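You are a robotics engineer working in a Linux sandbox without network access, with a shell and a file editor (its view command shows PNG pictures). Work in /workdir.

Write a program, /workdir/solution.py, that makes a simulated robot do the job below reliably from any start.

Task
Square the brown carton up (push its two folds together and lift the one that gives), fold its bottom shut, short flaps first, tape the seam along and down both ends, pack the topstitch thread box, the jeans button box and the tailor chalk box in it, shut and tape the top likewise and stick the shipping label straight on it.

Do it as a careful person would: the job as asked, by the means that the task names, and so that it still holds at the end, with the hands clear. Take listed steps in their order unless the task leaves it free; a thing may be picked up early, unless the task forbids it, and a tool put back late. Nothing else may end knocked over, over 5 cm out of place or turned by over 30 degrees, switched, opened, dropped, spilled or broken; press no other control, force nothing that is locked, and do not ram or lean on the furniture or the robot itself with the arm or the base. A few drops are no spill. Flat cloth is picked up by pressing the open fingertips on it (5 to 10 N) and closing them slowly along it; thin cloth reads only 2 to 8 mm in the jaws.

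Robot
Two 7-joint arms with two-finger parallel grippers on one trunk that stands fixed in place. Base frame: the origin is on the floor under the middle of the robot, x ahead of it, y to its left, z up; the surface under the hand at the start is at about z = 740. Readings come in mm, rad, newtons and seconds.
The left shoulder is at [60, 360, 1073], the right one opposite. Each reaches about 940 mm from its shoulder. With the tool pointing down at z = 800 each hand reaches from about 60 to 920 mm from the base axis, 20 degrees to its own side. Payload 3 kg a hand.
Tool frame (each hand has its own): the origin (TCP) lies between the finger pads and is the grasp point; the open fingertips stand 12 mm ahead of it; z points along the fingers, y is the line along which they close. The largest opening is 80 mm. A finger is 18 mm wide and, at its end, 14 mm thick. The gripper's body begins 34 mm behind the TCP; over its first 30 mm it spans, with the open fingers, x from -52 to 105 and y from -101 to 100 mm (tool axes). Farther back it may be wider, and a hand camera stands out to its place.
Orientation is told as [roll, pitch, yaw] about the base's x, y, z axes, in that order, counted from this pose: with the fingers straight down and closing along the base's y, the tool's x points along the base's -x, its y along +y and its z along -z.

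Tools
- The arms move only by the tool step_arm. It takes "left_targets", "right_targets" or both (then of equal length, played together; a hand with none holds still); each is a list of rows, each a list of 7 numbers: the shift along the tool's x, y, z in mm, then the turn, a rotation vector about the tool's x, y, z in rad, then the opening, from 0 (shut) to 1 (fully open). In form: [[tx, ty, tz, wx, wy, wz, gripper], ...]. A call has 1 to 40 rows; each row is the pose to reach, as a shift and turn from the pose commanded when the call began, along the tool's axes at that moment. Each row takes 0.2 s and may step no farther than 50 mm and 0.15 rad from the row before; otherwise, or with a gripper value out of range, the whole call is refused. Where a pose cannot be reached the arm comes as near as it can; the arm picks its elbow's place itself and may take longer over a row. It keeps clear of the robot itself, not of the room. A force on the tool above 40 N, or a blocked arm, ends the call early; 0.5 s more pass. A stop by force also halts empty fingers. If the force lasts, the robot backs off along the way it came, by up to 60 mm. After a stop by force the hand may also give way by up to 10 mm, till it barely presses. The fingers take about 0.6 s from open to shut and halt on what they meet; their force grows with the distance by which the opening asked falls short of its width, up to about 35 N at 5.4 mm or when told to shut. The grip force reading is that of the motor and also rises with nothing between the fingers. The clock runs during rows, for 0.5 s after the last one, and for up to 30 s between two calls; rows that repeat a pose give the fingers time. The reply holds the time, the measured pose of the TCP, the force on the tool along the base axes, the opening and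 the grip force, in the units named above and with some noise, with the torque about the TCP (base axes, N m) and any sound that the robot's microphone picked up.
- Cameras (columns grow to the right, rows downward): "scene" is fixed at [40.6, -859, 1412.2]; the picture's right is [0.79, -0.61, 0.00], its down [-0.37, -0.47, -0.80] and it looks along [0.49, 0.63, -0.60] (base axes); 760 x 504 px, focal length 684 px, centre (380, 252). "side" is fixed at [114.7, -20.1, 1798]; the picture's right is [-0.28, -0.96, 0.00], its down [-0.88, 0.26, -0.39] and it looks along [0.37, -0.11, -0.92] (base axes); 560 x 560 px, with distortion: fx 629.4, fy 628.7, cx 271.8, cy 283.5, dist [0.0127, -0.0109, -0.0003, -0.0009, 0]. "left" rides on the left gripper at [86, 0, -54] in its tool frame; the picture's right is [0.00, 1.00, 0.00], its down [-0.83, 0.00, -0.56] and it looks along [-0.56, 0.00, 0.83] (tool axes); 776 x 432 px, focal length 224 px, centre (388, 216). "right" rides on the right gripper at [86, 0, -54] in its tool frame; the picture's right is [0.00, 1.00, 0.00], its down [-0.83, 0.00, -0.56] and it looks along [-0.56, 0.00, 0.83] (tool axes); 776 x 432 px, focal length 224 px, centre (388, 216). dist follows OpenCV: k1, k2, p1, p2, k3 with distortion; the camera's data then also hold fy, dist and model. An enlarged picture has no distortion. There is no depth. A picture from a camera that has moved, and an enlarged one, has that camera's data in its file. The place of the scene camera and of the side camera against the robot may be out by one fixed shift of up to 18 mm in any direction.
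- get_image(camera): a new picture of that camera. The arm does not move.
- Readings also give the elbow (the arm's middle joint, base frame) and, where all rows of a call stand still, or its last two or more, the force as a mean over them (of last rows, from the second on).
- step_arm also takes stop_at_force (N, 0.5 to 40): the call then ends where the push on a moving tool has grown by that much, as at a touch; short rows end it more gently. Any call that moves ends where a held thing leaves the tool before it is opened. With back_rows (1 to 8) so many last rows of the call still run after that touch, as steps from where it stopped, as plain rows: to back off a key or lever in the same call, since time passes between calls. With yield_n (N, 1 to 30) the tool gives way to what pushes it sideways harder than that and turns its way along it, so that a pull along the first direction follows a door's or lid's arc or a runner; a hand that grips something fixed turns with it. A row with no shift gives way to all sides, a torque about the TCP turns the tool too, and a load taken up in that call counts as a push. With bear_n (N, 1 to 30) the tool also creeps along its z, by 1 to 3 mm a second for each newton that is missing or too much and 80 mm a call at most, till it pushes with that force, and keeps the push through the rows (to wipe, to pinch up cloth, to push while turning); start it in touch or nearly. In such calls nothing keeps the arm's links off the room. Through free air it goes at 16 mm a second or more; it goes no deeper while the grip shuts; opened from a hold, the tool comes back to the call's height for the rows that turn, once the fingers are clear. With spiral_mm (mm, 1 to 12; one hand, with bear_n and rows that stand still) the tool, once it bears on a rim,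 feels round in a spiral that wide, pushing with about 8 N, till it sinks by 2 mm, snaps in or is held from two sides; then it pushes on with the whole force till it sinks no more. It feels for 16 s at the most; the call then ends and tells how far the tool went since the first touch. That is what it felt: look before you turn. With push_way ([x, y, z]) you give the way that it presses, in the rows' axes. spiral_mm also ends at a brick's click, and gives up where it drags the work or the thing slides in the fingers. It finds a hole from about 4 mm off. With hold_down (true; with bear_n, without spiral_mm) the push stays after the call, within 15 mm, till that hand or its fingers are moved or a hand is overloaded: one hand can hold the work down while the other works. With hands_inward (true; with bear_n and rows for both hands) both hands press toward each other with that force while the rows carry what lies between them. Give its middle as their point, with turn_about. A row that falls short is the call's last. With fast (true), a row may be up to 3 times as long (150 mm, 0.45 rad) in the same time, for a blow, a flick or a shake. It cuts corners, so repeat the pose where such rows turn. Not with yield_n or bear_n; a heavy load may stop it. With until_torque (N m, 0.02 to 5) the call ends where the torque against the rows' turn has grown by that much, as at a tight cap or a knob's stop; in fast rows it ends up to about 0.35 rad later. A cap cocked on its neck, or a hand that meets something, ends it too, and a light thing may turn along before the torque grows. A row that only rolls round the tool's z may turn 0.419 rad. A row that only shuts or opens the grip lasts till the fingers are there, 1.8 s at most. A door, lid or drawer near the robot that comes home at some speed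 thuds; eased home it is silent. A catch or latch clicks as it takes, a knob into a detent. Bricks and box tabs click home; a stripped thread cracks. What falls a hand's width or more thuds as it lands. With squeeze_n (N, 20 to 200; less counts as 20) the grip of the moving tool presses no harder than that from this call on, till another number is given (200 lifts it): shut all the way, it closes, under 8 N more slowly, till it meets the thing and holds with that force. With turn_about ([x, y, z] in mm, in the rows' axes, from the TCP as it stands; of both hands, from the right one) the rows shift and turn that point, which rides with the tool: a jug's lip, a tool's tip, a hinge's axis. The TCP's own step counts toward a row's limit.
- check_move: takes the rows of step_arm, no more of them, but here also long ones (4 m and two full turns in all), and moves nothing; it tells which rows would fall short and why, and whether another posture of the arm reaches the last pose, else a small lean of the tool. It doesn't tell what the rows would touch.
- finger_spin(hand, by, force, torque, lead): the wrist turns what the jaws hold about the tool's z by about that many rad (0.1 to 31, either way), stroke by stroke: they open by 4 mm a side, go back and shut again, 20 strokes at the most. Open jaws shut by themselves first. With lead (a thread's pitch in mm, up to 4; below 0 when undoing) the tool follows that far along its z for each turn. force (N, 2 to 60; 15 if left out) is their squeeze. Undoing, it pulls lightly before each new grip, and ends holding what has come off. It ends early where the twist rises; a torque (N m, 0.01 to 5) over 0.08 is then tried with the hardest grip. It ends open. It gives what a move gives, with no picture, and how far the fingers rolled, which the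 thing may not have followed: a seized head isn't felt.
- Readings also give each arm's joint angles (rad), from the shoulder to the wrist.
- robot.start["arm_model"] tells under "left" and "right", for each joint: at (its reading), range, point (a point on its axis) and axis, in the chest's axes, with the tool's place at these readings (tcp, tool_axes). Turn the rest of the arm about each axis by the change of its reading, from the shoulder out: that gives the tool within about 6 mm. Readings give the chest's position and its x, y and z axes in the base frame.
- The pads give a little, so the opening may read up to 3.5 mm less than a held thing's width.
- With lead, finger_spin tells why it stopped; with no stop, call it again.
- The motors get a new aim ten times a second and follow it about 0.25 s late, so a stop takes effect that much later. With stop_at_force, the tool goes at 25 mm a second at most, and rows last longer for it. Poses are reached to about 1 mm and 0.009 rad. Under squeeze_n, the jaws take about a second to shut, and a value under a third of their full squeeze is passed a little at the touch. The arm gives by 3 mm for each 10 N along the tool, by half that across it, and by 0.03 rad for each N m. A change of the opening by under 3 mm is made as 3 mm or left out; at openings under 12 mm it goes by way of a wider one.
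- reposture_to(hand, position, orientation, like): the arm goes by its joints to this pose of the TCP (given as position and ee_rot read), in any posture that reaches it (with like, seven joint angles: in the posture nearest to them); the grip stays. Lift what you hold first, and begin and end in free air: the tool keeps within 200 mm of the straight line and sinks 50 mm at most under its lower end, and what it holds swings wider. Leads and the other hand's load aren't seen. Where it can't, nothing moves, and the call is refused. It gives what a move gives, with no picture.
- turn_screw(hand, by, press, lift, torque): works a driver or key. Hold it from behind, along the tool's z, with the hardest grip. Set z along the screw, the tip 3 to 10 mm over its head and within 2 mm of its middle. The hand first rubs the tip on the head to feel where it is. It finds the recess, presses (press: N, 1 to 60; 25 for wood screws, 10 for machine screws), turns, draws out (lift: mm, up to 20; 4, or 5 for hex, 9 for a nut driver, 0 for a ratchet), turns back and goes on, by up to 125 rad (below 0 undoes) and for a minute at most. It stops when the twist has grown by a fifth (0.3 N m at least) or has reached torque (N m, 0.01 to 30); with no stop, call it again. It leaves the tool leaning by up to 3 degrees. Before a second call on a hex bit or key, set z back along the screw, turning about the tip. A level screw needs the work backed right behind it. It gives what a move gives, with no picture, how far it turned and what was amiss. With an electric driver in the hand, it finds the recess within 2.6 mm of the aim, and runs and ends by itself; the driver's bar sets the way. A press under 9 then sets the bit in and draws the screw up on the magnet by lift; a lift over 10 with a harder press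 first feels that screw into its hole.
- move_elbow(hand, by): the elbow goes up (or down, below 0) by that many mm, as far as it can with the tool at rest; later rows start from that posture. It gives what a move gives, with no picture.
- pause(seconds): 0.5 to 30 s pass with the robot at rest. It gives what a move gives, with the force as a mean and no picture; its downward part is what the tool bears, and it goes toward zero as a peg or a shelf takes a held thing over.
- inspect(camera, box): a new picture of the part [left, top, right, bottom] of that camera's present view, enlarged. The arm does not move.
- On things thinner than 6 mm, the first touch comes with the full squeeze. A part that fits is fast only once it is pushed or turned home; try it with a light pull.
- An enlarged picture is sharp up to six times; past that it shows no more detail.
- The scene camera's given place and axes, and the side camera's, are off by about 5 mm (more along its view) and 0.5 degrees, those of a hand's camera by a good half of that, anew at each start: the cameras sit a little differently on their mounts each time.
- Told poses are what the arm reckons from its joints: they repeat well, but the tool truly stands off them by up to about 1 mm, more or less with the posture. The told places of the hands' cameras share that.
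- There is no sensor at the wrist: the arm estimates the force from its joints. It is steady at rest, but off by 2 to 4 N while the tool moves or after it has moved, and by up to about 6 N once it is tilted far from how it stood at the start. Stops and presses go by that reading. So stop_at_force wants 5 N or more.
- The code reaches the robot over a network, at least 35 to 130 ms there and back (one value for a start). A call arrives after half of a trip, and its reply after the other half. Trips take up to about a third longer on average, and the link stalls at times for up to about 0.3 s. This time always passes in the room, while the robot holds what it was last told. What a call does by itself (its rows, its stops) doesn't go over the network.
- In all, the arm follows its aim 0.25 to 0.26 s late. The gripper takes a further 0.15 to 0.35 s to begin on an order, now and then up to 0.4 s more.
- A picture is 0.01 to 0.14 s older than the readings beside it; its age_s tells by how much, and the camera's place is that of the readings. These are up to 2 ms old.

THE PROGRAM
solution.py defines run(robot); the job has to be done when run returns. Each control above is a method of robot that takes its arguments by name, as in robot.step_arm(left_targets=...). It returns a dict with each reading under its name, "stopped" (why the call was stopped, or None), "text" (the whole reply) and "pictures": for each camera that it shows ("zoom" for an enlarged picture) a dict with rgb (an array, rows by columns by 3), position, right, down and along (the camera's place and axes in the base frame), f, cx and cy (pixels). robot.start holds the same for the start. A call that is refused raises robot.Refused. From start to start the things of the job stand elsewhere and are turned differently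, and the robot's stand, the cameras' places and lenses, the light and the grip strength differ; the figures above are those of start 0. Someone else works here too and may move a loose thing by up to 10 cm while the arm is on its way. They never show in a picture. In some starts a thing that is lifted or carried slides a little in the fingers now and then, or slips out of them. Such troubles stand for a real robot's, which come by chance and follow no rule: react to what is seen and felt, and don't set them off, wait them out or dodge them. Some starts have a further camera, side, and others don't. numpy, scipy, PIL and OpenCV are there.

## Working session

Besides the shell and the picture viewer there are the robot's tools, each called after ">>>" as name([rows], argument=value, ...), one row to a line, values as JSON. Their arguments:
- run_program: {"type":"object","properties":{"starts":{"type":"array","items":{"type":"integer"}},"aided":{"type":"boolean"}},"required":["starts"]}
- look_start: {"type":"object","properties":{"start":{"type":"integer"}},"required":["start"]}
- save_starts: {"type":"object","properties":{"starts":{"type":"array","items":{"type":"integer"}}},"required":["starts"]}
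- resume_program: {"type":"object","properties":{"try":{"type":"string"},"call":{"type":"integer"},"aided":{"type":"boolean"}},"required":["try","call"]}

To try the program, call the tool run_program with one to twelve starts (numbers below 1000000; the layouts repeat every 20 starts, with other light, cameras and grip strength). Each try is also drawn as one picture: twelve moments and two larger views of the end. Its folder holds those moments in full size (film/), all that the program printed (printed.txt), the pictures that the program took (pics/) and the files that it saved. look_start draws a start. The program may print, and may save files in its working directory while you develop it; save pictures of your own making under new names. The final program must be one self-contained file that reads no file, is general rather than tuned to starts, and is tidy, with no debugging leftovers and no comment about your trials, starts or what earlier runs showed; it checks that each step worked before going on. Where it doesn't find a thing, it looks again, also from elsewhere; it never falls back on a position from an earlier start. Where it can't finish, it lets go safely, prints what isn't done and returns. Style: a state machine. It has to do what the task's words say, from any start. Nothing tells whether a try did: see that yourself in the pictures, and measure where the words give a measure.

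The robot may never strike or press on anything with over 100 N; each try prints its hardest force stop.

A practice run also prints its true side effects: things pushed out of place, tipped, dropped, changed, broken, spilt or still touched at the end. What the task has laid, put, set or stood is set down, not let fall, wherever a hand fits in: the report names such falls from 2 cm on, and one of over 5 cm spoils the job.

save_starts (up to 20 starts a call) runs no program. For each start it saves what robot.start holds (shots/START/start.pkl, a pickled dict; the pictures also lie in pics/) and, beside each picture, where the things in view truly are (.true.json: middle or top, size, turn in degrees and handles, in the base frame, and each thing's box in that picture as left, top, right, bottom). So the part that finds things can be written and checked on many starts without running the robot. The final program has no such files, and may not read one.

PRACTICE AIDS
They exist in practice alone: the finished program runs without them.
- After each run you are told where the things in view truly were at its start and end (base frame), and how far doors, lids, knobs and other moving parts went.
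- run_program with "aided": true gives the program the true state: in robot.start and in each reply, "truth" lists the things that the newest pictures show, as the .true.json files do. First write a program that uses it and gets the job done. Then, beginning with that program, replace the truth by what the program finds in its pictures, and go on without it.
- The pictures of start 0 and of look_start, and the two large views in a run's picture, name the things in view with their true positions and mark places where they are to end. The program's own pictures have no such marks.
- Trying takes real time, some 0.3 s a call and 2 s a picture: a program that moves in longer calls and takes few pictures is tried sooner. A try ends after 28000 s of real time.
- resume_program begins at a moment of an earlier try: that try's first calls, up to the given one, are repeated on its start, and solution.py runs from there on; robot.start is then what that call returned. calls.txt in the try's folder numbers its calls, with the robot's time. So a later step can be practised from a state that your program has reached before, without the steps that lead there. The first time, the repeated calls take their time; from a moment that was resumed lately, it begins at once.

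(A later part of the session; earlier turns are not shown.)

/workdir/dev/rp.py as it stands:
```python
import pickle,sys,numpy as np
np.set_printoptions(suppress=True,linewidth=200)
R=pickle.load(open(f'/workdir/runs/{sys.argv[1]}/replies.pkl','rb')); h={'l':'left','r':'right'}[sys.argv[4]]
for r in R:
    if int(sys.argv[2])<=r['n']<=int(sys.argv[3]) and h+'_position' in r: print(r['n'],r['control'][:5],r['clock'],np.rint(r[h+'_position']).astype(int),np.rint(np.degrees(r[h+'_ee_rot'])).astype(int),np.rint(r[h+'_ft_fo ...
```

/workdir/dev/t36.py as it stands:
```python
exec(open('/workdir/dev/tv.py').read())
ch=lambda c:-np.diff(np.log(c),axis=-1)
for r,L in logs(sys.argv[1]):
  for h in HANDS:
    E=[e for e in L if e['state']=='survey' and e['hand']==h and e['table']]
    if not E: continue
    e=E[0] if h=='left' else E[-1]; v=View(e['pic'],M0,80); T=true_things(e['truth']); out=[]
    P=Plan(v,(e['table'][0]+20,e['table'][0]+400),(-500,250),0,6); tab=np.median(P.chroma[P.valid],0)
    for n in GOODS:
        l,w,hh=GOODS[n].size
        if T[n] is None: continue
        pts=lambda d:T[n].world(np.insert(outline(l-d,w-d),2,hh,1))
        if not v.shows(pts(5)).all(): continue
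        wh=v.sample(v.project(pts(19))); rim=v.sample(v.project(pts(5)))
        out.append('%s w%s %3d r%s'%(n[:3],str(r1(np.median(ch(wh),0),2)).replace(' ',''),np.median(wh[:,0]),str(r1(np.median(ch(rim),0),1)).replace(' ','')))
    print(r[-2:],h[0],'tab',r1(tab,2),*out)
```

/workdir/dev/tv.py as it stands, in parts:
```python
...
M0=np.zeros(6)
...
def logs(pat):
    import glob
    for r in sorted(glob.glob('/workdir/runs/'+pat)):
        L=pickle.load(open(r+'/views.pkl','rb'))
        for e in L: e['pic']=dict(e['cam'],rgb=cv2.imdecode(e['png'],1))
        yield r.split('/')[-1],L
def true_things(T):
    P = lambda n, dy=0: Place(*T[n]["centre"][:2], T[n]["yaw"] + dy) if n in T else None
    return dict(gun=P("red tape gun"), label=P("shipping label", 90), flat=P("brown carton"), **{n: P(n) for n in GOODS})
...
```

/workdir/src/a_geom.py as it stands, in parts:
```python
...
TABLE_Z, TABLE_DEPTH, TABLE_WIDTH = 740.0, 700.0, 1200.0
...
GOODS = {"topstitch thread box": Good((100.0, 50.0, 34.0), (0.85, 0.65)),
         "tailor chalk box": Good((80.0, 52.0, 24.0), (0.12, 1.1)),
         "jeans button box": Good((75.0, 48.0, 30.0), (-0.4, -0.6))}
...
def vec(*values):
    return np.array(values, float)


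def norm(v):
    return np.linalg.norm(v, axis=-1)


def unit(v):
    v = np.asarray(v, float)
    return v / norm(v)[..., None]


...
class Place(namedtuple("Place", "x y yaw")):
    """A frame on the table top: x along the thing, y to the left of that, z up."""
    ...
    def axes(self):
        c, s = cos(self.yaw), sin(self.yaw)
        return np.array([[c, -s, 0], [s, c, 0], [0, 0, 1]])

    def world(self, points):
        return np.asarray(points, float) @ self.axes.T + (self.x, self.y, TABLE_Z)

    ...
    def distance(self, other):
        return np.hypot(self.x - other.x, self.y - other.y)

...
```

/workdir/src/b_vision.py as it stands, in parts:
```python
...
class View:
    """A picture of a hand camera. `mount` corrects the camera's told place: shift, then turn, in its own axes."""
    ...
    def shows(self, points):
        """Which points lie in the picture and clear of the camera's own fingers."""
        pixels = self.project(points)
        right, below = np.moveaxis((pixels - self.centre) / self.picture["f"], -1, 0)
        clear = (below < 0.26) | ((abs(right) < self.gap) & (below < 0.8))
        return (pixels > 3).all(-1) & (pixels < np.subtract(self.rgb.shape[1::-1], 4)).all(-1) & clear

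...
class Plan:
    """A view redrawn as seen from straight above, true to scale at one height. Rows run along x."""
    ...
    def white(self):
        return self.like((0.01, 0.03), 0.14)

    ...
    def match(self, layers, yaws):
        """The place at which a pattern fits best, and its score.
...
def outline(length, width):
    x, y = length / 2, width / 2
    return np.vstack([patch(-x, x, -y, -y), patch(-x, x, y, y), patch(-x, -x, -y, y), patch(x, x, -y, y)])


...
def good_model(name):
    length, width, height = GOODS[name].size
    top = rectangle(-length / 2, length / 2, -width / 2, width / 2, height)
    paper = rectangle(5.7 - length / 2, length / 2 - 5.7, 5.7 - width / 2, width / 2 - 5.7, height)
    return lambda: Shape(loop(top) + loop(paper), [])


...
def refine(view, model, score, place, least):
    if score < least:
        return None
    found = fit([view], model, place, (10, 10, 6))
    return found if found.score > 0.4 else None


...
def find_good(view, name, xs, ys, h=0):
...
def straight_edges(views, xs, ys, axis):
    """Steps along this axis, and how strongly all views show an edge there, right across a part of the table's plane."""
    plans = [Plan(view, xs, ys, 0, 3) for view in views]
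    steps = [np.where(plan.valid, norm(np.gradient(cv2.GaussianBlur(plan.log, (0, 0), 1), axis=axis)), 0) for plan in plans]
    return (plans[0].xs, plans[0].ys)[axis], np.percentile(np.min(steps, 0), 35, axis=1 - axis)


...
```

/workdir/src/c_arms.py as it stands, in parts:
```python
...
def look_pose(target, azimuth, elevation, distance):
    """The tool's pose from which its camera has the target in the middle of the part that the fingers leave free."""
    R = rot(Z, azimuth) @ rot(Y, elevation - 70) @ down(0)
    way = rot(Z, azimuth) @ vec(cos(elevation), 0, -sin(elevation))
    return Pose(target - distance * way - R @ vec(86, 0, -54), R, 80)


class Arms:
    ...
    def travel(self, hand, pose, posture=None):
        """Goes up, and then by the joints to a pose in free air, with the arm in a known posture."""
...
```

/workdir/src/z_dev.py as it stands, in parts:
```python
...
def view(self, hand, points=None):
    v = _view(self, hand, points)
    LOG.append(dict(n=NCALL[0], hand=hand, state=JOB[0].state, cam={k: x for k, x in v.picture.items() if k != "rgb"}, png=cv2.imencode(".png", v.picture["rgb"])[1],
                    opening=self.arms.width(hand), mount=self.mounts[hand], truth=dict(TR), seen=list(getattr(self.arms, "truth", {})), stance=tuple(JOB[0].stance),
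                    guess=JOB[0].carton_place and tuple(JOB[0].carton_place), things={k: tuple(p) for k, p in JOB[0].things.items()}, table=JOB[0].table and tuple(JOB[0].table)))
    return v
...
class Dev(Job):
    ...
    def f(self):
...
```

View /workdir/v/a.png

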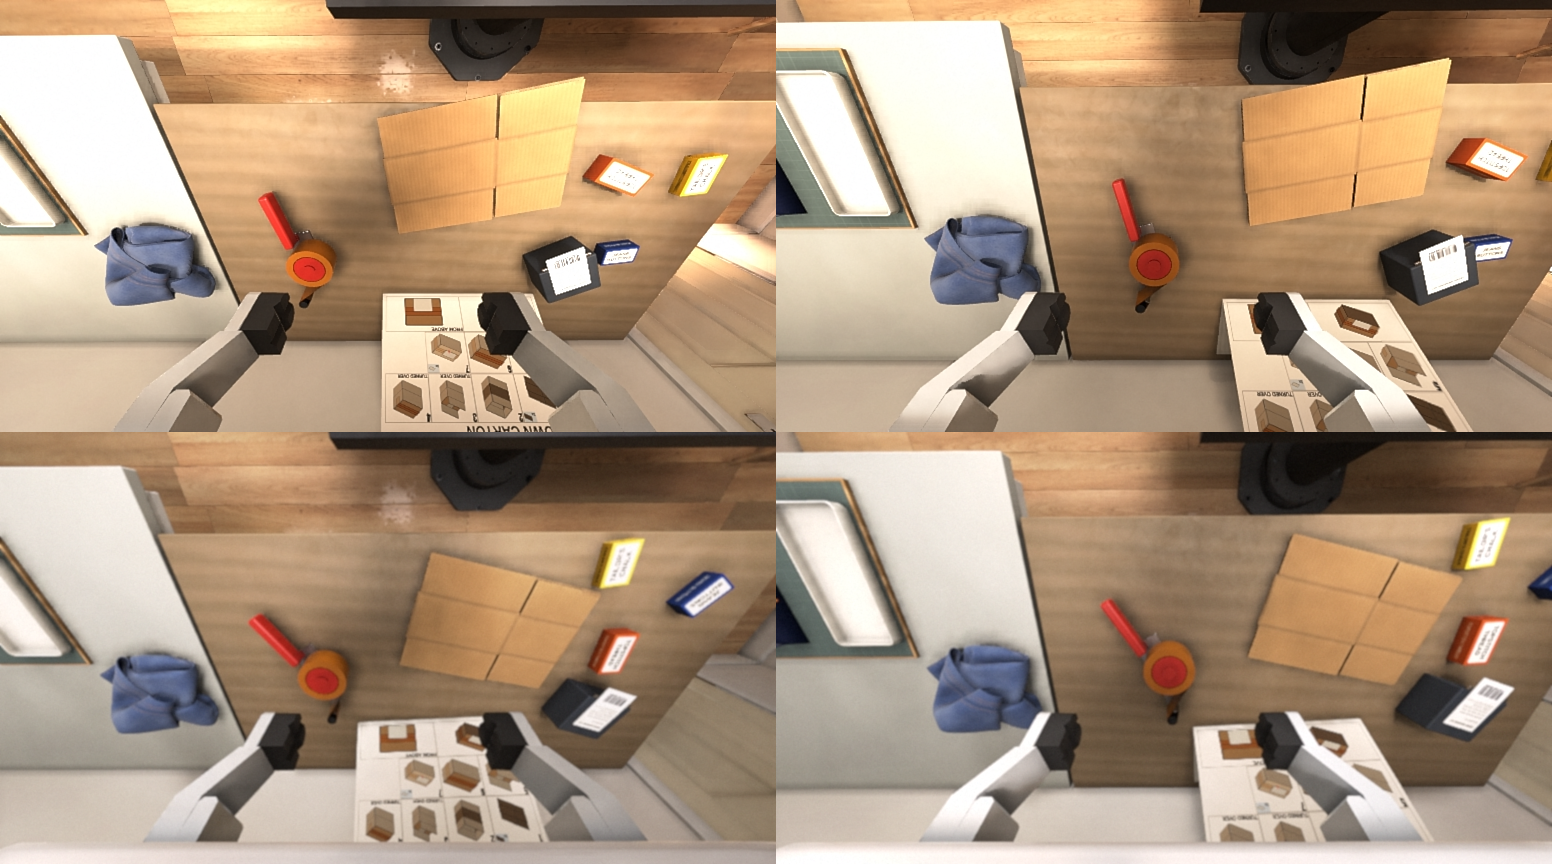

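```bash
cd /workdir; cat > dev/t38.py <<'E'
exec(open('/workdir/dev/tv.py').read())
for r,L in list(logs('076_start55'))+list(logs('076_start57')):
    E=[e for e in L if e['hand']=='right' and e['state']=='survey' and e['table'] is None]
    V=[View(e['pic'],M0) for e in E]
    for i in range(min(4,len(V)-1)):
        W=V[i:i+2]
        ys,st=straight_edges(W,(460,660),(-1050,-560),1); right=ys[st.argmax()]+8
        xs,s=straight_edges(W,(180,520),(right+15,right+290),0)
        pk=[i for i in range(1,len(s)-1) if s[i]>=s[max(0,i-3):i+4].max() and s[i]>0.02]
        print(r[-2:],i,right,round(st.max(),2),' '.join('%d:%d'%(xs[i],1000*s[i]) for i in pk[-9:]))
E
python3 dev/t38.py; ls runs | awk -F_ '{print $1}' | sort | uniq -c | tail -15 | tr '\n' ' '; python3 - <<'E'
import pickle
L=pickle.load(open('/workdir/data/lay.pkl','rb'))
for s,l in sorted(L.items(),key=lambda k:k[0]%20): print(s%20,{k[:5]:[round(x) for x in v] for k,v in l.items()})
E
```

```text
55 0 -838 0.58 213:20 246:21 279:22 300:35 477:30
55 1 -835 0.72 252:26 270:28 297:31 477:29
55 2 -835 0.65 270:24 297:37 477:28
55 3 -838 0.62 291:38 477:29
57 0 -829 0.45 249:34 276:21 291:38 423:22 471:25
57 1 -829 0.51 249:40 264:28 291:33 423:21 471:28
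57 2 -829 0.5 258:22 270:22 288:21 471:26
57 3 -829 0.46 285:26 423:21 471:24
      1 062       1 063       1 064       1 065       6 066       4 067       1 068       1 069       1 070       1 071       8 072       1 073       1 074       1 075      10 076 0 {'table': [264, -886, 0], 'leafl': [760, -384, 4], 'gun': [522, -563, 0], 'label': [582, -14, -2], 'flat': [402, -168, -87], 'topst': [355, 170, 100], 'tailo': [446, 3, 171], 'jeans': [499, 115, -80]}
1 {'table': [297, -835, 0], 'leafl': [708, -224, 0], 'gun': [545, -615, 30], 'label': [612, 140, -27], 'flat': [440, -229, -103], 'topst': [494, 25, -117], 'tailo': [469, 181, -109], 'jeans': [375, -14, -141]}
2 {'table': [294, -871, 0], 'leafl': [764, -296, 0], 'gun': [519, -621, 10], 'label': [645, 30, 0], 'flat': [460, -181, -91], 'topst': [519, -17, 168], 'tailo': [554, 108, -10], 'jeans': [390, -15, -4]}
3 {'table': [297, -730, 0], 'leafl': [768, -144, 0], 'gun': [519, -471, 10], 'label': [645, 180, 0], 'flat': [480, -55, -90], 'topst': [483, 117, -94], 'tailo': [342, 305, -58], 'jeans': [332, 104, -104]}
4 {'table': [348, -925, 0], 'leafl': [824, -372, -4], 'gun': [625, -628, 22], 'label': [722, -48, 27], 'flat': [579, -286, -61], 'topst': [588, 53, 92], 'tailo': [472, 129, -99], 'jeans': [459, -42, 141]}
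5 {'table': [243, -823, 0], 'leafl': [700, -280, -6], 'gun': [524, -599, 3], 'label': [512, 93, 10], 'flat': [434, -122, -110], 'topst': [316, 88, 5], 'tailo': [340, 180, -8], 'jeans': [504, 209, -3]}
6 {'table': [246, -778, 0], 'leafl': [716, -268, 0], 'gun': [483, -515, -12], 'label': [650, 109, 4], 'flat': [429, -121, -84], 'topst': [499, 205, 114], 'tailo': [364, 217, 80], 'jeans': [325, 55, -26]}
7 {'table': [243, -835, 0], 'leafl': [716, -260, 0], 'gun': [469, -571, 10], 'label': [595, 80, 0], 'flat': [485, -200, -90], 'topst': [515, 164, 78], 'tailo': [327, 236, 91], 'jeans': [348, -5, -48]}
8 {'table': [291, -874, 0], 'leafl': [736, -300, -8], 'gun': [521, -542, 17], 'label': [665, 32, -2], 'flat': [483, -200, -95], 'topst': [549, 104, -21], 'tailo': [404, 185, 96], 'jeans': [470, -25, 157]}
9 {'table': [345, -880, 0], 'leafl': [812, -376, 0], 'gun': [550, -661, 24], 'label': [684, 29, 9], 'flat': [517, -285, -104], 'topst': [574, -51, -120], 'tailo': [427, -60, 35], 'jeans': [569, 154, 174]}
10 {'table': [342, -778, 0], 'leafl': [764, -124, 10], 'gun': [636, -509, -16], 'label': [645, 224, 2], 'flat': [500, -113, -85], 'topst': [535, 148, 100], 'tailo': [547, 288, 53], 'jeans': [437, 76, 135]}
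11 {'table': [246, -736, 0], 'leafl': [720, -160, -2], 'gun': [530, -472, 7], 'label': [605, 178, -13], 'flat': [439, -85, 7], 'topst': [520, 358, 53], 'tailo': [402, 216, -90], 'jeans': [312, 310, -33]}
12 {'table': [291, -778, 0], 'leafl': [744, -124, 0], 'gun': [521, -518, 14], 'label': [603, 90, -4], 'flat': [450, -178, -75], 'topst': [414, 174, 166], 'tailo': [375, 71, -152], 'jeans': [483, 67, 170]}
13 {'table': [300, -823, 0], 'leafl': [772, -248, 4], 'gun': [573, -549, 17], 'label': [619, 83, 18], 'flat': [456, -199, -86], 'topst': [449, 210, 68], 'tailo': [501, 2, -92], 'jeans': [384, -18, -118]}
14 {'table': [441, -820, 0], 'leafl': [904, -260, -2], 'gun': [684, -535, 5], 'label': [806, 13, -9], 'flat': [561, -190, -69], 'topst': [540, 276, 171], 'tailo': [595, 120, -63], 'jeans': [565, 9, 25]}
15 {'table': [294, -832, 0], 'leafl': [776, -212, 0], 'gun': [609, -601, 13], 'label': [633, 3, 29], 'flat': [400, -143, -80], 'topst': [429, 66, -109], 'tailo': [430, 232, -172], 'jeans': [625, 154, 99]}
16 {'table': [339, -772, 0], 'leafl': [800, -180, 0], 'gun': [603, -482, 21], 'label': [711, 111, 6], 'flat': [471, -160, -63], 'topst': [575, 241, 43], 'tailo': [422, 252, 95], 'jeans': [406, 77, -1]}
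18 {'table': [246, -725, 0], 'leafl': [632, -136, -4], 'gun': [514, -474, 2], 'label': [596, 195, 11], 'flat': [346, -50, -87], 'topst': [487, 326, 90], 'tailo': [394, 134, 82], 'jeans': [377, 271, -122]}
19 {'table': [297, -874, 0], 'leafl': [716, -220, 10], 'gun': [545, -649, 26], 'label': [620, 108, -4], 'flat': [434, -261, -71], 'topst': [506, 96, 133], 'tailo': [380, 49, 167], 'jeans': [509, -16, 13]}
```

```bash
cd /workdir; cat > dev/t39.py <<'E'
exec(open('/workdir/dev/tv.py').read())
for r,L in list(logs('076_*'))+list(logs('072_*'))+list(logs('066_*')):
    E=[e for e in L if e['hand']=='right' and e['state']=='survey' and e['table'] is None]
    V=[View(e['pic'],M0) for e in E]
    if len(V)<2: continue
    ys,st=straight_edges(V[:2],(460,660),(-1050,-560),1); right=ys[st.argmax()]+8
    xs,s=straight_edges(V[:2],(180,520),(right+15,right+290),0)
    pk=[i for i in range(1,len(s)-1) if s[i]>=s[max(0,i-3):i+4].max() and s[i]>0.03]
    xb,b=straight_edges(V[1:2],(860,1220),(max(right+15,-730),max(right+15,-730)+130),0)
    pb=[i for i in range(1,len(b)-1) if b[i]>=b[max(0,i-3):i+4].max() and b[i]>0.04]
    print(r[-2:],right,' '.join('%d:%d'%(xs[i],1000*s[i]) for i in pk[-4:]),'|',' '.join('%d:%d'%(xb[i]-700,1000*b[i]) for i in pb))
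E
python3 dev/t39.py
```

```text
14 -823 366:48 420:42 441:180 453:136 | 424:57 445:346
18 -736 246:116 | 226:54 247:230 271:51
45 -826 243:63 372:30 | 220:58 238:258
50 -781 264:34 324:40 342:258 | 319:53 337:262
51 -727 234:30 255:63 | 220:58 238:347 451:75 463:53
52 -784 294:120 | 274:64 295:249
53 -835 294:311 | 292:366
55 -838 300:35 477:30 | 286:63 307:225 328:59
56 -784 327:51 345:91 | 325:62 349:276
57 -829 249:34 291:38 | 268:58 289:285
14 -823 366:50 420:44 441:197 453:145 | 427:50 445:352
18 -736 246:116 | 226:54 247:230 271:51
41 -829 297:52 | 271:67 289:340
43 -727 288:143 | 262:61 286:289
44 -931 321:65 342:104 | 334:183
45 -826 243:63 372:30 | 220:58 238:258
46 -778 231:44 246:95 | 214:60 235:249 256:46 424:86 439:54
49 -886 267:31 327:73 348:46 | 331:60 349:260 373:51
```

```bash
cd /workdir; dev/sub <<'E'
@@ b_vision
<<<<
def straight_edges(views, xs, ys, axis):
....
    return Place(float(xs[max(edges[edges > edges[-1] - 7], key=strength.__getitem__)]), right, 0)
====
def straight_edges(view, xs, ys, axis):
    """Steps along this axis, and how strong an edge runs right across a part of the table's plane at each."""
    plan = Plan(view, xs, ys, 0, 3)
    steps = plan.valid * norm(np.gradient(cv2.GaussianBlur(plan.log, (0, 0), 1), axis=axis))
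    return (plan.xs, plan.ys)[axis], np.percentile(steps, 35, axis=1 - axis)


def find_table(view):
    """The near right corner of the table, or None. The near edge counts for less, since the floor has lines of its own."""
    ys, side = straight_edges(view, (460, 660), (-1050, -560), 1)
    right = ys[side.argmax()] + 8.0
    strip = (right + 15, right + 250)
    xs, near = straight_edges(view, (180, 520), strip, 0)
    _, far = straight_edges(view, (180 + TABLE_DEPTH, 520 + TABLE_DEPTH), strip, 0)
    both = np.minimum(near, 0.1) + far
    return Place(float(xs[both.argmax()]), right, 0) if min(side.max(), both.max()) > 0.11 else None
>>>>
@@ e_job
<<<<
        views = []
....
                self.table = find_table(views[-2:]) if len(views) > 1 else None
====
        for x, y, elevation in ((430, -650, 74), (480, -600, 70), (400, -700, 72)):
            if self.table is None:
                self.arms.travel("right", look_pose(vec(x, y, TABLE_Z), 0, elevation, 480))
                self.table = find_table(self.cameras.view("right"))
>>>>
E
cat > dev/t39.py <<'E'
exec(open('/workdir/dev/tv.py').read())
for r,L in list(logs('076_*'))+list(logs('072_*'))+list(logs('066_*')):
    E=[e for e in L if e['hand']=='right' and e['state']=='survey' and e['table'] is None]
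    print(r[-2:],[(lambda t:t and (int(t.x),int(t.y)))(find_table(View(e['pic'],M0))) for e in E[1:3]])
E
python3 dev/t39.py; python3 dev/t36.py '076_*'
```

```text
14 [(444, -826)]
18 [(249, -733)]
45 [(243, -829)]
50 [(339, -781)]
51 [(240, -727)]
52 [(294, -784)]
53 [(291, -835)]
55 [(306, -835), (306, -835)]
56 [(348, -784)]
57 [(288, -829), (288, -829)]
14 [(444, -823)]
18 [(249, -733)]
41 [(291, -832)]
43 [(288, -727)]
44 [None]
45 [(243, -829)]
46 [(234, -778)]
49 [None]
t0 []
11 []
14 []
18 []
t2 []
t5 []
14 l tab [0.24, 0.37] top w[0.08,0.17] 222 r[0.9,0.8] tai w[0.02,0.1] 240 r[0.2,1.2] jea w[0.0,0.03] 242 r[-0.1,-0.4]
14 r tab [0.24, 0.37] jea w[-0.0,0.04] 247 r[-0.0,-0.1]
18 l tab [0.17, 0.29] top w[0.27,0.21] 162 r[0.2,0.3] tai w[-0.01,0.01] 258 r[0.0,0.6] jea w[-0.02,-0.01] 244 r[-0.0,-0.2]
18 r tab [0.21, 0.3] tai w[0.0,0.07] 262 r[0.0,0.7]
45 l tab [0.21, 0.31] tai w[0.0,0.03] 262 r[0.1,1.0] jea w[0.06,0.11] 248 r[-0.1,-0.4]
45 r tab [0.18, 0.26]
50 l tab [0.15, 0.37] top w[0.01,0.05] 245 r[0.7,0.6] tai w[0.03,0.19] 186 r[0.2,0.5] jea w[-0.05,-0.01] 240 r[0.1,0.1]
50 r tab [0.24, 0.43] jea w[0.01,0.03] 252 r[-0.0,-0.3]
51 l tab [0.19, 0.32] top w[0.11,0.13] 238 r[0.7,0.5] tai w[0.05,0.06] 259 r[0.1,0.9]
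51 r tab [0.11, 0.24]
52 l tab [0.17, 0.25] top w[0.0,0.03] 260 r[0.6,0.4] tai w[0.0,0.01] 262 r[0.0,0.8] jea w[-0.0,-0.0] 260 r[-0.1,-0.3]
52 r tab [0.16, 0.23] tai w[0.01,0.14] 242 r[0.1,0.5] jea w[-0.02,-0.02] 214 r[-0.0,-0.2]
53 l tab [0.17, 0.32] top w[0.05,0.12] 240 r[0.5,0.3] tai w[-0.02,0.04] 255 r[0.1,1.0] jea w[-0.02,-0.0] 256 r[-0.1,-0.4]
53 r tab [0.26, 0.39] tai w[0.04,0.1] 256 r[0.2,0.9] jea w[0.03,0.04] 251 r[0.1,-0.2]
55 l tab [0.25, 0.31] top w[0.01,0.01] 262 r[0.7,0.6] tai w[0.08,0.11] 250 r[0.3,0.9] jea w[0.13,0.14] 201 r[0.1,-0.3]
55 r tab [0.25, 0.33]
56 l tab [0.2, 0.28] top w[0.07,0.09] 241 r[0.8,0.5] tai w[0.04,0.09] 257 r[0.2,0.2]
56 r tab [0.16, 0.27] jea w[-0.01,-0.02] 227 r[-0.0,-0.1]
57 l tab [0.29, 0.32] top w[0.09,0.11] 262 r[0.8,0.5] tai w[0.0,0.06] 262 r[0.1,0.7] jea w[0.06,0.08] 256 r[0.1,-0.1]
57 r tab [0.21, 0.27] tai w[0.0,0.12] 262 r[0.1,0.5]
```

```bash
cd /workdir; cat > dev/t40.py <<'E'
exec(open('/workdir/dev/tv.py').read())
from multiprocessing import Pool
import glob
cv2.setNumThreads(1)
def one(pat):
    out=[]
    for r,L in logs(pat):
        seen=0
        for e in L:
            if e['table'] is None or not e['truth']: continue
            T=true_things(e['truth']); v=View(e['pic'],e['mount'],e['opening'])
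            if e['state']=='survey':
                if v.picture['f']<225 or seen>=6: continue
                seen+=1
                c=v.eye+v.axes[:,2]*(740-v.eye[2])/v.axes[2,2]
                xs,ys=(e['table'][0]-60,e['table'][0]+600),(max(c[1]-330,e['table'][1]-30),min(c[1]+330,e['table'][1]+1230))
            else: continue
            for n in GOODS:
                l,w,hh=GOODS[n].size
                vis=T[n] is not None and v.shows(T[n].world(np.insert(outline(l,w),2,hh,1))).all() and ys[0]+30<T[n].y<ys[1]-30
                S=[]; old=globals()['refine']
                def spy(view,model,score,place,least): S.append((score,place)); return old(view,model,score,place,least)
                globals()['refine']=spy; f=find_good(v,n,xs,ys); globals()['refine']=old
                good=T[n] is not None and S[0][1].distance(T[n])<15
                out.append((r[-2:],e['n'],n[:3],vis,good,S[0][0],f and f.score,f and T[n] and f.place.distance(T[n])))
    return out
if __name__=='__main__':
    pats=[p.split('/')[-1] for g in sys.argv[1:] for p in sorted(glob.glob('/workdir/runs/'+g))]
    R=[x for o in Pool(8).map(one,pats) for x in o]
    for n in ('top','tai','jea'):
        A=[x for x in R if x[2]==n]
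        print(n,'true',sorted(int(100*x[5]) for x in A if x[4])[:14],len([x for x in A if x[4]]),'false',sorted(int(100*x[5]) for x in A if not x[4])[-6:])
        print('   missed',[(x[0],x[1],int(100*x[5]),x[4]) for x in A if x[3] and not x[6]]); print('   wrong',[x for x in A if x[6] and (x[7] is None or x[7]>9)])
E
nproc; time python3 dev/t40.py '076_*' '072_start4[1349]' '072_start46' '066_*'
```

```text
2
top true [56, 56, 59, 61, 62, 65, 70, 70, 72, 75, 82, 83, 83, 84] 34 false [39, 39, 40, 40, 41, 41]
   missed []
   wrong [('18', 20, 'top', np.False_, np.False_, 0.4092666208744049, 0.6047309041023254, np.float64(588.0055910836434)), ('52', 13, 'top', np.False_, np.False_, 0.40585440397262573, 0.43179601430892944, np.float64(542.1768110817162))]
tai true [42, 52, 52, 53, 62, 65, 65, 68, 71, 76, 80, 82, 82, 83] 35 false [30, 30, 30, 30, 32, 36]
   missed []
   wrong []
jea true [30, 36, 38, 39, 40, 48, 49, 50, 54, 55, 56, 57, 60, 60] 35 false [30, 33, 35, 36, 37, 44]
   missed [('14', 14, 38, np.True_), ('14', 17, 39, np.True_), ('55', 44, 36, np.True_), ('57', 22, 30, np.True_)]
   wrong [('45', 18, 'jea', np.False_, np.False_, 0.4453587234020233, 0.41966021060943604, np.float64(110.51241738963212)), ('44', 18, 'jea', np.False_, np.True_, 0.5665717720985413, 0.5694552659988403, np.float64(11.431980514990695))]
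real	0m47.056s
user	1m28.975s
sys	0m1.812s
```

```bash
cd /workdir; dev/sub <<'E'
@@ a_geom
<<<<
Good = namedtuple("Good", "size colour")    # colour: log(red / green), log(green / blue)
....
         "jeans button box": Good((75.0, 48.0, 30.0), (-0.4, -0.6))}
====
# Colours are told as log(red / green), log(green / blue). A box's tint is that of its rim, less that of pale things.
PALE = (0.12, 0.17)
Good = namedtuple("Good", "size tint")
GOODS = {"topstitch thread box": Good((100.0, 50.0, 34.0), (0.43, 0.26)),
         "tailor chalk box": Good((80.0, 52.0, 24.0), (-0.02, 0.42)),
         "jeans button box": Good((75.0, 48.0, 30.0), (-0.12, -0.3))}
>>>>
@@ b_vision
<<<<
    (length, width, height), colour = GOODS[name]
....
    return refine(view, good_model(name), *plan.match(layers, range(0, 180, 5)), 0.4)
====
    (length, width, height), tint = GOODS[name]
    plan = Plan(view, xs, ys, h + height, 2)
    shade = np.clip((plan.chroma - PALE) @ unit(tint) / norm(tint), 0, 1)
    hue = np.exp(-0.5 * (norm(unit(plan.chroma - PALE) - unit(tint)) / 0.36) ** 2)
    layers = [(plan.white(), outline(length - 19, width - 19)), (shade * hue, outline(length - 5, width - 5))]
    return refine(view, good_model(name), *plan.match(layers, range(0, 180, 5)), 0.45)
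>>>>
E
time python3 dev/t40.py '076_*' '072_start4[1349]' '072_start46' '066_*'
```

```text
top true [33, 53, 55, 58, 58, 58, 61, 62, 70, 72, 75, 80, 81, 81] 35 false [35, 35, 35, 35, 37, 38]
   missed []
   wrong []
tai true [42, 50, 52, 52, 52, 62, 65, 68, 69, 70, 73, 77, 78, 80] 35 false [30, 30, 30, 31, 32, 37]
   missed []
   wrong []
jea true [60, 66, 77, 82, 86, 86, 87, 87, 89, 89, 90, 91, 91, 92] 35 false [57, 58, 59, 68, 71, 76]
   missed []
   wrong [('45', 15, 'jea', np.False_, np.False_, 0.5740450620651245, 0.4218461215496063, np.float64(95.06209487542691)), ('44', 18, 'jea', np.False_, np.True_, 0.8929998874664307, 0.5570049285888672, np.float64(11.165352567032006)), ('49', 13, 'jea', np.False_, np.False_, 0.4945893883705139, 0.4302336871623993, np.float64(584.0025821476271))]
real	0m50.049s
user	1m34.133s
sys	0m1.910s
```

```bash
cd /workdir; dev/sub <<'E'
@@ a_geom
<<<<
(-0.12, -0.3))}
====
(-0.08, -0.22))}
>>>>
@@ b_vision
<<<<
    shade = np.clip((plan.chroma - PALE) @ unit(tint) / norm(tint), 0, 1)
====
    shade = np.clip((plan.chroma @ unit(tint) - max(0, PALE @ unit(tint))) / norm(tint), 0, 1)
>>>>
E
time python3 dev/t40.py '076_*' '072_start4[1349]' '072_start46' '066_*'
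```

```text
top true [33, 53, 55, 58, 58, 58, 61, 62, 70, 72, 75, 80, 81, 81] 35 false [35, 35, 35, 35, 37, 38]
   missed []
   wrong []
tai true [42, 50, 52, 52, 52, 62, 65, 68, 69, 70, 73, 77, 78, 80] 35 false [30, 30, 30, 31, 32, 37]
   missed []
   wrong []
jea true [39, 59, 65, 68, 74, 76, 76, 79, 84, 84, 84, 86, 86, 86] 36 false [30, 31, 31, 32, 32, 35]
   missed []
   wrong [('44', 18, 'jea', np.False_, np.True_, 0.7606949210166931, 0.5570049285888672, np.float64(11.165352567032006))]
real	0m48.213s
user	1m32.019s
sys	0m1.557s
```

```bash
cd /workdir; cut -c1-230 runs/076_start50/printed.txt | head -30; python3 dev/rp.py 076_start50 222 240 l; grep -h " set " runs/07[26]_*/notes.txt | awk '{printf "%s %s | ", $3,$4}'; echo; grep -h "SLID\|slipped" runs/07[26]_*/printed.txt | cut -c1-110 | head -50
```

```text
[0] survey   table [342.0, -781.0, 0.0] leaflet [762.0, -119.0, 10.0]
   err [2.1 2.1 0.7]
[20] park_gun grip 40.7 [32] place_flat lying [501, -114, -85, 2]    drag to [490.0, -200.0, -100.0]
[41] lying [492, -199, -99, 2] [49] square_up[62] lying [493, -202, -99, 90] [70] stand_up   work place [490.0, -270.0, 18.0]
[79] short_flaps[89][95] long_flaps[107][117][123] tape <r> <rr> <r> <rrrrrr> <r> <r> <rr> <s>[161]   tape 100 100 100
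[171] turn_over   work place [490.0, -270.0, 18.0]
[186] flare[197][203] pack[214]   [229] SLID topstitch thread box [[-60, -18, 191]] w 29.5
   [229] ['heard: thud', 'stopped in row 14 (left hand): the held thing left the tool; the commanded pose is now the measured one']
       ([495.7, -147.6, 978.5], [0.9, 0.6, -0.9], [0.75, 0.45, 0.2, 1.72, -0.42, 0.99, -1.47]) ([421.8, -550.0, 1120.2], [1.2, 0.6, -1.0], [-0.47, -0.44, -0.0, 2.39, -0.02, 1.22, -0.47])
pack: what the hand held slipped out
[235]   [250] ['stopped in row 4 (left hand): the force on the tool passed its limit at 67 N (the readings are from after the ']
       ([496.1, -126.7, 880.8], [1.2, 2.0, -0.1], [0.87, 0.55, -0.03, 1.81, 0.02, 0.78, 0.71]) ([421.8, -550.2, 1121.0], [0.7, 1.8, 0.0], [-0.48, -0.44, -0.0, 2.39, -0.01, 1.23, -0.48])
pack: the arm was stopped
[256]   [268] ['stopped in row 4 (left hand): the force on the tool passed its limit at 57 N (the readings are from after the ']
       ([494.3, -125.3, 880.9], [1.6, -0.6, 3.4], [0.86, 0.54, -0.02, 1.82, 0.02, 0.78, 0.72]) ([421.7, -550.1, 1120.9], [0.1, 1.5, 0.5], [-0.47, -0.44, -0.01, 2.39, -0.02, 1.23, -0.47])
pack: the arm was stopped
[274]   [286] ['stopped in row 3 (left hand): the force on the tool passed its limit at 71 N (the readings are from after the ']
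       ([495.5, -134.8, 879.3], [1.5, -0.7, 2.2], [0.86, 0.55, -0.01, 1.82, 0.03, 0.73, 0.7]) ([421.7, -550.6, 1120.4], [1.9, 1.2, 1.2], [-0.48, -0.44, -0.0, 2.39, -0.01, 1.23, -0.47])
pack: the arm was stopped
[292]   [304] ['stopped in row 3 (left hand): the force on the tool passed its limit at 86 N (the readings are from after the ']
       ([494.5, -126.4, 880.8], [1.1, 1.2, 1.2], [0.86, 0.54, -0.02, 1.82, 0.01, 0.78, 0.72]) ([421.8, -549.7, 1120.2], [0.9, 1.2, 0.0], [-0.48, -0.44, -0.0, 2.39, -0.02, 1.23, -0.47])
Traceback (most recent call last):
  File "solution.py", line 1716, in grip_good
    self.slide_good(name, np.empty((0, 3)))
    ~~~~~~~~~~~~~~~^^^^^^^^^^^^^^^^^^^^^^^^
  File "solution.py", line 1763, in slide_good
    self.arms.move(placed(only("left", shifted(press, 30 * Z)), place))
    ~~~~~~~~~~~~~~^^^^^^^^^^^^^^^^^^^^^^^^^^^^^^^^^^^^^^^^^^^^^^^^^^^^^
  File "solution.py", line 763, in move
    raise Setback("the arm was stopped" if reply["stopped"] else "a pose was out of reach")
222 repos 483.9 [537 151 924] [  0  15 -80] [1 0 0] 79.6 
224 step_ 485.6 [536 132 801] [  1  15 -80] [0 0 2] 61.6 
225 step_ 487.9 [536 132 776] [  0  15 -80] [3 2 2] 61.6 
226 step_ 489.7 [536 132 776] [  1  15 -80] [3 2 2] 48.6 
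227 pause 490.9 [536 132 776] [  1  15 -80] [3 2 2] 48.6 
228 step_ 493.1 [536 131 976] [  0  15 -80] [ 0  1 -1] 48.6 
229 step_ 496.6 [ 496 -148  978] [   0   15 -151] [ 1  1 -1] 29.5 
231 pause 498.1 [ 496 -147  978] [   0   15 -151] [ 1  0 -1] 0.0 
232 step_ 499.3 [ 496 -147  978] [   0   15 -151] [ 1  0 -1] 14.1 
233 pause 500.4 [ 496 -147  978] [   0   15 -151] [ 1  0 -1] 14.1 
234 step_ 502.2 [ 484 -154 1042] [   0   15 -151] [ 1  1 -1] 14.1 
235 step_ 503.0 [ 484 -154 1080] [   0   15 -151] [ 1  0 -1] 14.1 
236 step_ 504.6 [ 484 -154 1080] [   0   15 -151] [1 0 0] 80.1 
237 repos 507.3 [ 414 -128 1173] [  0 -15 -60] [ 1  0 -1] 80.1 
238 repos 509.3 [ 414 -128 1173] [  0 -15 -60] [ 1  0 -1] 80.1 
[3,0,0] 49 | [2,1,2] 52 | [0,1,0] 47 | [-1,0,0] 49 | [1,0,0] 52 | [0,0,0] 47 | [0,1,1] 49 | [0,1,0] 52 | [0,1,0] 47 | [1,1,6] 49 | [0,1,5] 52 | [-1,1,0] 47 | [1,0,0] 49 | [-1,0,0] 52 | [0,0,1] 47 | [-2,0,0] 49 | [-2,0,2] 52 | [1,1,0] 47 | [1,1,0] 49 | [-2,1,0] 52 | [-1,0,0] 47 | [-2,0,3] 48 | [2,1,0] 52 | [0,1,0] 47 | [2,-1,-1] 49 | [2,1,-1] 52 | [1,1,0] 47 | [0,0,3] 48 | [-1,1,4] 52 | [-1,1,0] 47 | [0,0,-1] 49 | [-2,1,0] 52 | [-1,0,0] 47 | [0,0,0] 48 | [-2,1,0] 52 | [-2,-1,0] 47 | 
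[17] park_gun grip 35.0    [25] SLID gun [[-10, 29, 51], [-19, 1, 52]] w 0.0
park_gun: what the hand held slipped out
   [177] SLID gun [[131, -44, 181], [112, -89, 192]] w 0.0
tape: what the hand held slipped out
   [179] SLID gun [[144, -48, 182], [118, -101, 197]] w 0.0
[77] short_flaps[87][93] long_flaps[105][115][121] tape <r> <rr> <r> <rrrrrr> <r> <r> <rr> <s>   [153] SLID gu
tape: what the hand held slipped out
tape: what the hand held slipped out
[184] flare[195][201] pack[212]   [228] SLID topstitch thread box [[-2, -1, 6]] w 48.6
[235]   [249] SLID tailor chalk box [[-1, 0, 6]] w 51.7
[280][280] short_flaps[289][295] long_flaps[305][315][321] tape   [329] SLID gun [[93, -58, 183], [71, -109, 2
tape: what the hand held slipped out
   [331] SLID gun [[99, -64, 196], [53, -132, 216]] w 0.0
[186] flare[197][203] pack[214]   [229] SLID topstitch thread box [[-60, -18, 191]] w 29.5
pack: what the hand held slipped out
pack: what the hand held slipped out
tape: what the hand held slipped out
   [223] SLID gun [[1, -1, 7], [1, -1, 6]] w 22.1
   [224] SLID gun [[-57, 0, 3], [-20, -1, 12]] w 22.1
   [226] SLID gun [[142, 0, -129], [46, -1, -39]] w 22.1
   [241] SLID gun [[-267, 45, 143], [-357, 148, 211]] w 0.0
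    raise Setback("what the hand held slipped out")
<run_path>.Setback: what the hand held slipped out
```

```bash
cd /workdir; python3 dev/rp.py 076_start55 208 228 r q; python3 dev/rp.py 076_start55 218 219 l q; tail -n +21 runs/076_start55/printed.txt | cut -c1-200 | head -20; grep -h packed runs/076_start5[12]/printed.txt | cut -c1-150; ls runs/076_start55 runs/076_start55/film
```

```text
208 step_ 404.4 [ 433 -572 1080] [0 0 5] [ 0 -1 -1] 80.0 [-0.5 -0.4 -0.   2.4 -0.   1.1 -0.6]
209 repos 405.4 [ 422 -550 1121] [0 2 0] [ 0 -1 -1] 80.0 [-0.5 -0.4  0.   2.4 -0.   1.2 -0.5]
210 repos 407.5 [ 422 -550 1120] [0 2 0] [ 0 -1 -1] 80.0 [-0.5 -0.4  0.   2.4 -0.   1.2 -0.5]
212 repos 410.4 [ 422 -550 1120] [0 2 0] [ 0 -1 -1] 80.0 [-0.5 -0.4  0.   2.4 -0.   1.2 -0.5]
213 repos 411.4 [ 444 -505 1120] [0 2 0] [3 0 0] 80.0 [-0.4 -0.4  0.   2.4 -0.   1.2 -0.4]
215 repos 413.9 [ 422 -550 1121] [0 2 0] [ 0  0 -2] 80.0 [-0.5 -0.4 -0.   2.4 -0.   1.2 -0.5]
216 repos 416.8 [ 648 -280  910] [  0   0 -61] [ 0  0 -1] 80.0 [ 0.3  0.4 -0.2  2.   0.1  0.8  1.1]
218 step_ 419.3 [ 624 -201  809] [  0   0 -61] [ 0 -1 -1] 43.9 [ 0.4  0.5 -0.1  2.1  0.1  0.5  1.2]
219 step_ 421.8 [ 627 -200  763] [  0   0 -61] [-1 -1  0] 43.9 [ 0.4  0.6 -0.1  2.   0.2  0.5  1.2]
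220 step_ 424.0 [ 627 -200  763] [  1   0 -62] [ 0 -2 -1] 22.1 [ 0.4  0.6 -0.1  2.   0.2  0.5  1.2]
221 pause 425.2 [ 627 -200  763] [  1   0 -62] [ 0 -1 -1] 22.1 [ 0.4  0.6 -0.1  2.   0.2  0.5  1.2]
222 step_ 430.1 [ 704 -346  997] [  0 -31 -61] [ 0  0 -3] 22.1 [ 0.7  0.3 -0.6  2.  -0.5  0.7  1.5]
223 step_ 436.3 [ 582 -579 1048] [-1 16 81] [ 0  0 -4] 22.1 [ 0.2  0.1 -0.5  2.1 -0.3  0.9 -1.6]
224 step_ 439.1 [ 528 -681 1048] [  0  36 145] [ 2  0 -5] 22.1 [ 0.1 -0.1 -0.8  2.5 -0.4  0.1 -2.8]
225 step_ 440.6 [ 529 -681 1036] [  0  36 145] [ 0  0 -6] 22.1 [ 0.2 -0.1 -0.8  2.5 -0.3  0.1 -2.9]
226 step_ 446.8 [ 355 -561  776] [  0   1 145] [ 0 -1 -2] 22.1 [-0.2  0.3 -0.2  2.8  0.7  0.1 -3.6]
227 step_ 448.2 [ 356 -561  774] [  0   1 145] [ 0  0 -2] 43.9 [-0.2  0.3 -0.2  2.8  0.7  0.1 -3.6]
228 pause 449.4 [ 355 -561  774] [  0   1 145] [ 0  0 -2] 43.9 [-0.2  0.3 -0.2  2.8  0.7  0.1 -3.6]
218 step_ 419.3 [ 422  291 1121] [0 2 0] [-2  2  0] 79.6 [ 0.2 -0.6  0.   2.5  0.   1.3  0.2]
219 step_ 421.8 [ 422  291 1121] [0 2 0] [-3  2  1] 79.6 [ 0.2 -0.6  0.   2.5  0.   1.3  0.2]
   close gun [482.0, -630.2, -34.1] False err [0.0, -0.2, 0.9]
   [241] SLID gun [[-267, 45, 143], [-357, 148, 211]] w 0.0
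   [241] ['heard: thud', 'stopped in row 32 (right hand): the held thing left the tool; the commanded pose is now the measured one']
       ([421.8, 290.9, 1120.7], [-1.5, 0.4, 0.4], [0.18, -0.57, 0.0, 2.49, 0.01, 1.26, 0.18]) ([461.8, -386.0, 1096.5], [1.9, 0.3, -3.3], [-1.26, -0.04, 0.82, 2.16, 0.72, 1.86, 0.49])
Traceback (most recent call last):
  File "solution.py", line 1582, in tape
    self.run_tape(carton.place)
    ~~~~~~~~~~~~~^^^^^^^^^^^^^^
  File "solution.py", line 1610, in run_tape
    arms.move(only("right", at(self.gun_park, shifted(GUN_GRIP, 45 * Z))) + gun(TAPE_APPROACH[0]), speed=125, spin=23)
    ~~~~~~~~~^^^^^^^^^^^^^^^^^^^^^^^^^^^^^^^^^^^^^^^^^^^^^^^^^^^^^^^^^^^^^^^^^^^^^^^^^^^^^^^^^^^^^^^^^^^^^^^^^^^^^^^^^
  File "solution.py", line 762, in move
    raise Setback("what the hand held slipped out")
<run_path>.Setback: what the hand held slipped out
stopped
END t=477 calls=242 fails=['survey', 'survey', 'survey', 'tape', 'tape']
[186] flare[197][203] pack[214]   packed topstitch thread box [-2,-4,0] -90
[237]   packed tailor chalk box [2,0,0] 90
[259]   packed jeans button box [4,-2,0] 89
   packed topstitch thread box [2,-1,0] 90
   packed tailor chalk box [5,8,0] -90
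   packed jeans button box [-2,0,0] 89
runs/076_start55:
calls.txt
fail1.png
fail2.png
fail3.png
fail4.png
fail5.png
film
film.png
notes.txt
pics
printed.txt
replies.pkl
snap.pkl
solution.py
views.pkl

runs/076_start55/film:
00_0s.png
01_18s.png
02_37s.png
03_76s.png
04_99s.png
05_131s.png
06_169s.png
07_217s.png
08_271s.png
09_355s.png
10_424s.png
11_477s.png
```

```bash
cd /workdir; cat dev/t23.py | head -60; echo ------; cat dev/t34.py; cat dev/mock_more.py; grep -h "close gun\|work place" runs/07[26]_*/printed.txt | grep -o "close gun.*err\|work place.*" | sort | uniq -c | sort -rn | head -30
```

```text
exec(open('/workdir/dev/t8.py').read().split('for W in')[0]); exec(open('/workdir/src/e_job.py').read())
LAY={s:{k:Place(*map(float,v)) for k,v in l.items()} for s,l in pickle.load(open('data/lay.pkl','rb')).items()}
def dense(ways,start):
    a=Arms.__new__(Arms); a.aim=start; return list(a.steps(ways,300,50))
for s,l in LAY.items():
  if sys.argv[1:] and str(s%20) not in sys.argv[1:]: continue
  j=Job.__new__(Job); j.table=l['table']; j.things={k:v for k,v in l.items() if k not in('table','flat','gun')}; j.gun_home=l['gun']; out=[]
  places = [Place(j.table.x + x, max(j.table.y + y, -790), 5) for x, y in grid(span(180, 330, 15), (105, 125))]
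  park,_=roomiest(places,np.vstack([footprint(-155, 155, -65, 65), hand_points(GUN_GRIP)]),j.blocks(),lambda place: 0.05 * place.distance(Place(500, -800, 0)))
  for st in (BOTTOM_UP,UPRIGHT):
    j.stance=st
    if st==UPRIGHT: [j.things.pop(n) for n in GOODS]
    j.choose_work_place(); W=j.work_place; gw=lambda t:gun_way(st,t)
    g=placed(only('right',GUN_GRIP,shifted(GUN_GRIP,215*Z)),park)
    w=[{'left':flap_press(st,110),**gw(TAPE_APPROACH[0])},{'left':flap_press(st,-5)}]+[gw(t) for t in TAPE_APPROACH[1:]+TAPE_FAR_END+TAPE_FAR_CORNER[1::2]]
    w+=only('left',shifted(flap_press(st,55),170*Y),edge_hold(st,70,110))+[gw(t) for t in TAPE_TOP]+[{'left':edge_hold(st,-11)}]+[gw(t) for t in TAPE_NEAR_CORNER+TAPE_NEAR_END+TAPE_CUT]+[gw((-165,40,30)),gw((-60, 80, 10, -150))]
    w=placed(w,W); dest=park if st==BOTTOM_UP else j.gun_home
    h=w[-1]['right'].p[2]-TABLE_Z-29
    w=dense(g[1:]+w+placed(only('right',shifted(GUN_GRIP,h*Z),GUN_GRIP),dest),{'left':w[0]['left']._replace(opening=80),'right':g[0]['right']})
    q={'left':up('left',w[0]['left']),'right':up('right',g[0]['right'])}; bad=[]; far=999; mm=(9,); arm=(999,); ow=(999,)
    for i,way in enumerate(w):
        for h,p in way.items():
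            ok,m,Q=sweep(K[h],[(p.p,p.R)],q[h]); q[h]=Q[-1]; far=min(far,reach_left(h,p)); mm=min(mm,(round(float(m[0]),2),h[0],m[1],i))
            if not ok: bad.append((i,h[0],round(reach_left(h,p))))
        c={h:caps(K[h],q[h],False) for h in q}; arm=min(arm,clear(c['left'],c['right'])[:1]); ow=min(ow,own(c['right'])[:1])
    out+=[np.round(W).astype(int).tolist(),round(clearance(W.world(taping_room(st)),j.blocks())),round(far),mm,arm[0],ow[0],bad[:2],'|']
  print(s%20,*out,flush=True)
------
exec(open('/workdir/dev/t24.py').read().split("def check")[0])
def route(place,goal):
    hanging=[at(place,gun_raised(1,a)) for a in span(4,66,9)]
    start,end=shifted(hanging[-1],50*Z),at(goal,shifted(gun_raised(-1,76),35*Z))
    yaws=np.linspace(wrap(place.yaw),goal.yaw+180,5)
    mid=[Pose(start.p+part*(end.p-start.p),rot(Z,yaw)@rot(Y,66*part-30)@down(0)) for part,yaw in zip(np.linspace(0,1,5),yaws)]
    return hanging+mid+[shifted(mid[-1],-40*Z)]+[at(goal,gun_raised(-1,a)) for a in span(68,7,8)]
for tx,py in ((243,-725),(243,-900),(441,-800)):
  goal=Place(max(tx+170,470),max(py+170,-620),-35)
  for x,y,yaw in ((415,-683,62),(460,-737,78),(480,-560,20),(500,-560,-40),(480,-600,130),(500,-600,-110),(600,-650,60),(650,-600,-30)):
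    w=only('right',*route(Place(x,y,yaw),goal)); w=dense(w[1:],{'right':w[0]['right']._replace(opening=0)}); q=up('right',w[0]['right']); mm=(9,); ow=(999,); bad=[]
    for i,way in enumerate(w):
        p=way['right']; ok,m,Q=sweep(K['right'],[(p.p,p.R)],q); q=Q[-1]; mm=min(mm,(round(float(m[0]),2),int(m[1]))); ow=min(ow,own(caps(K['right'],q,False)))
        if not ok: bad.append(i)
    print(tx,py,(x,y,yaw),bad[:1]+bad[-1:],len(w),mm,ow)

     20 work place [490.0, -270.0, 18.0]
      2 work place [540.0, -270.0, 18.0]
      2 work place [540.0, -260.0, 18.0]
      2 work place [500.0, -240.0, 18.0]
      2 work place [480.0, -290.0, 18.0]
      1 work place [470.0, -270.0, 22.5]
      1 close gun [671.6, -321.3, 298.8] True err
      1 close gun [482.0, -630.2, -34.1] False err
```

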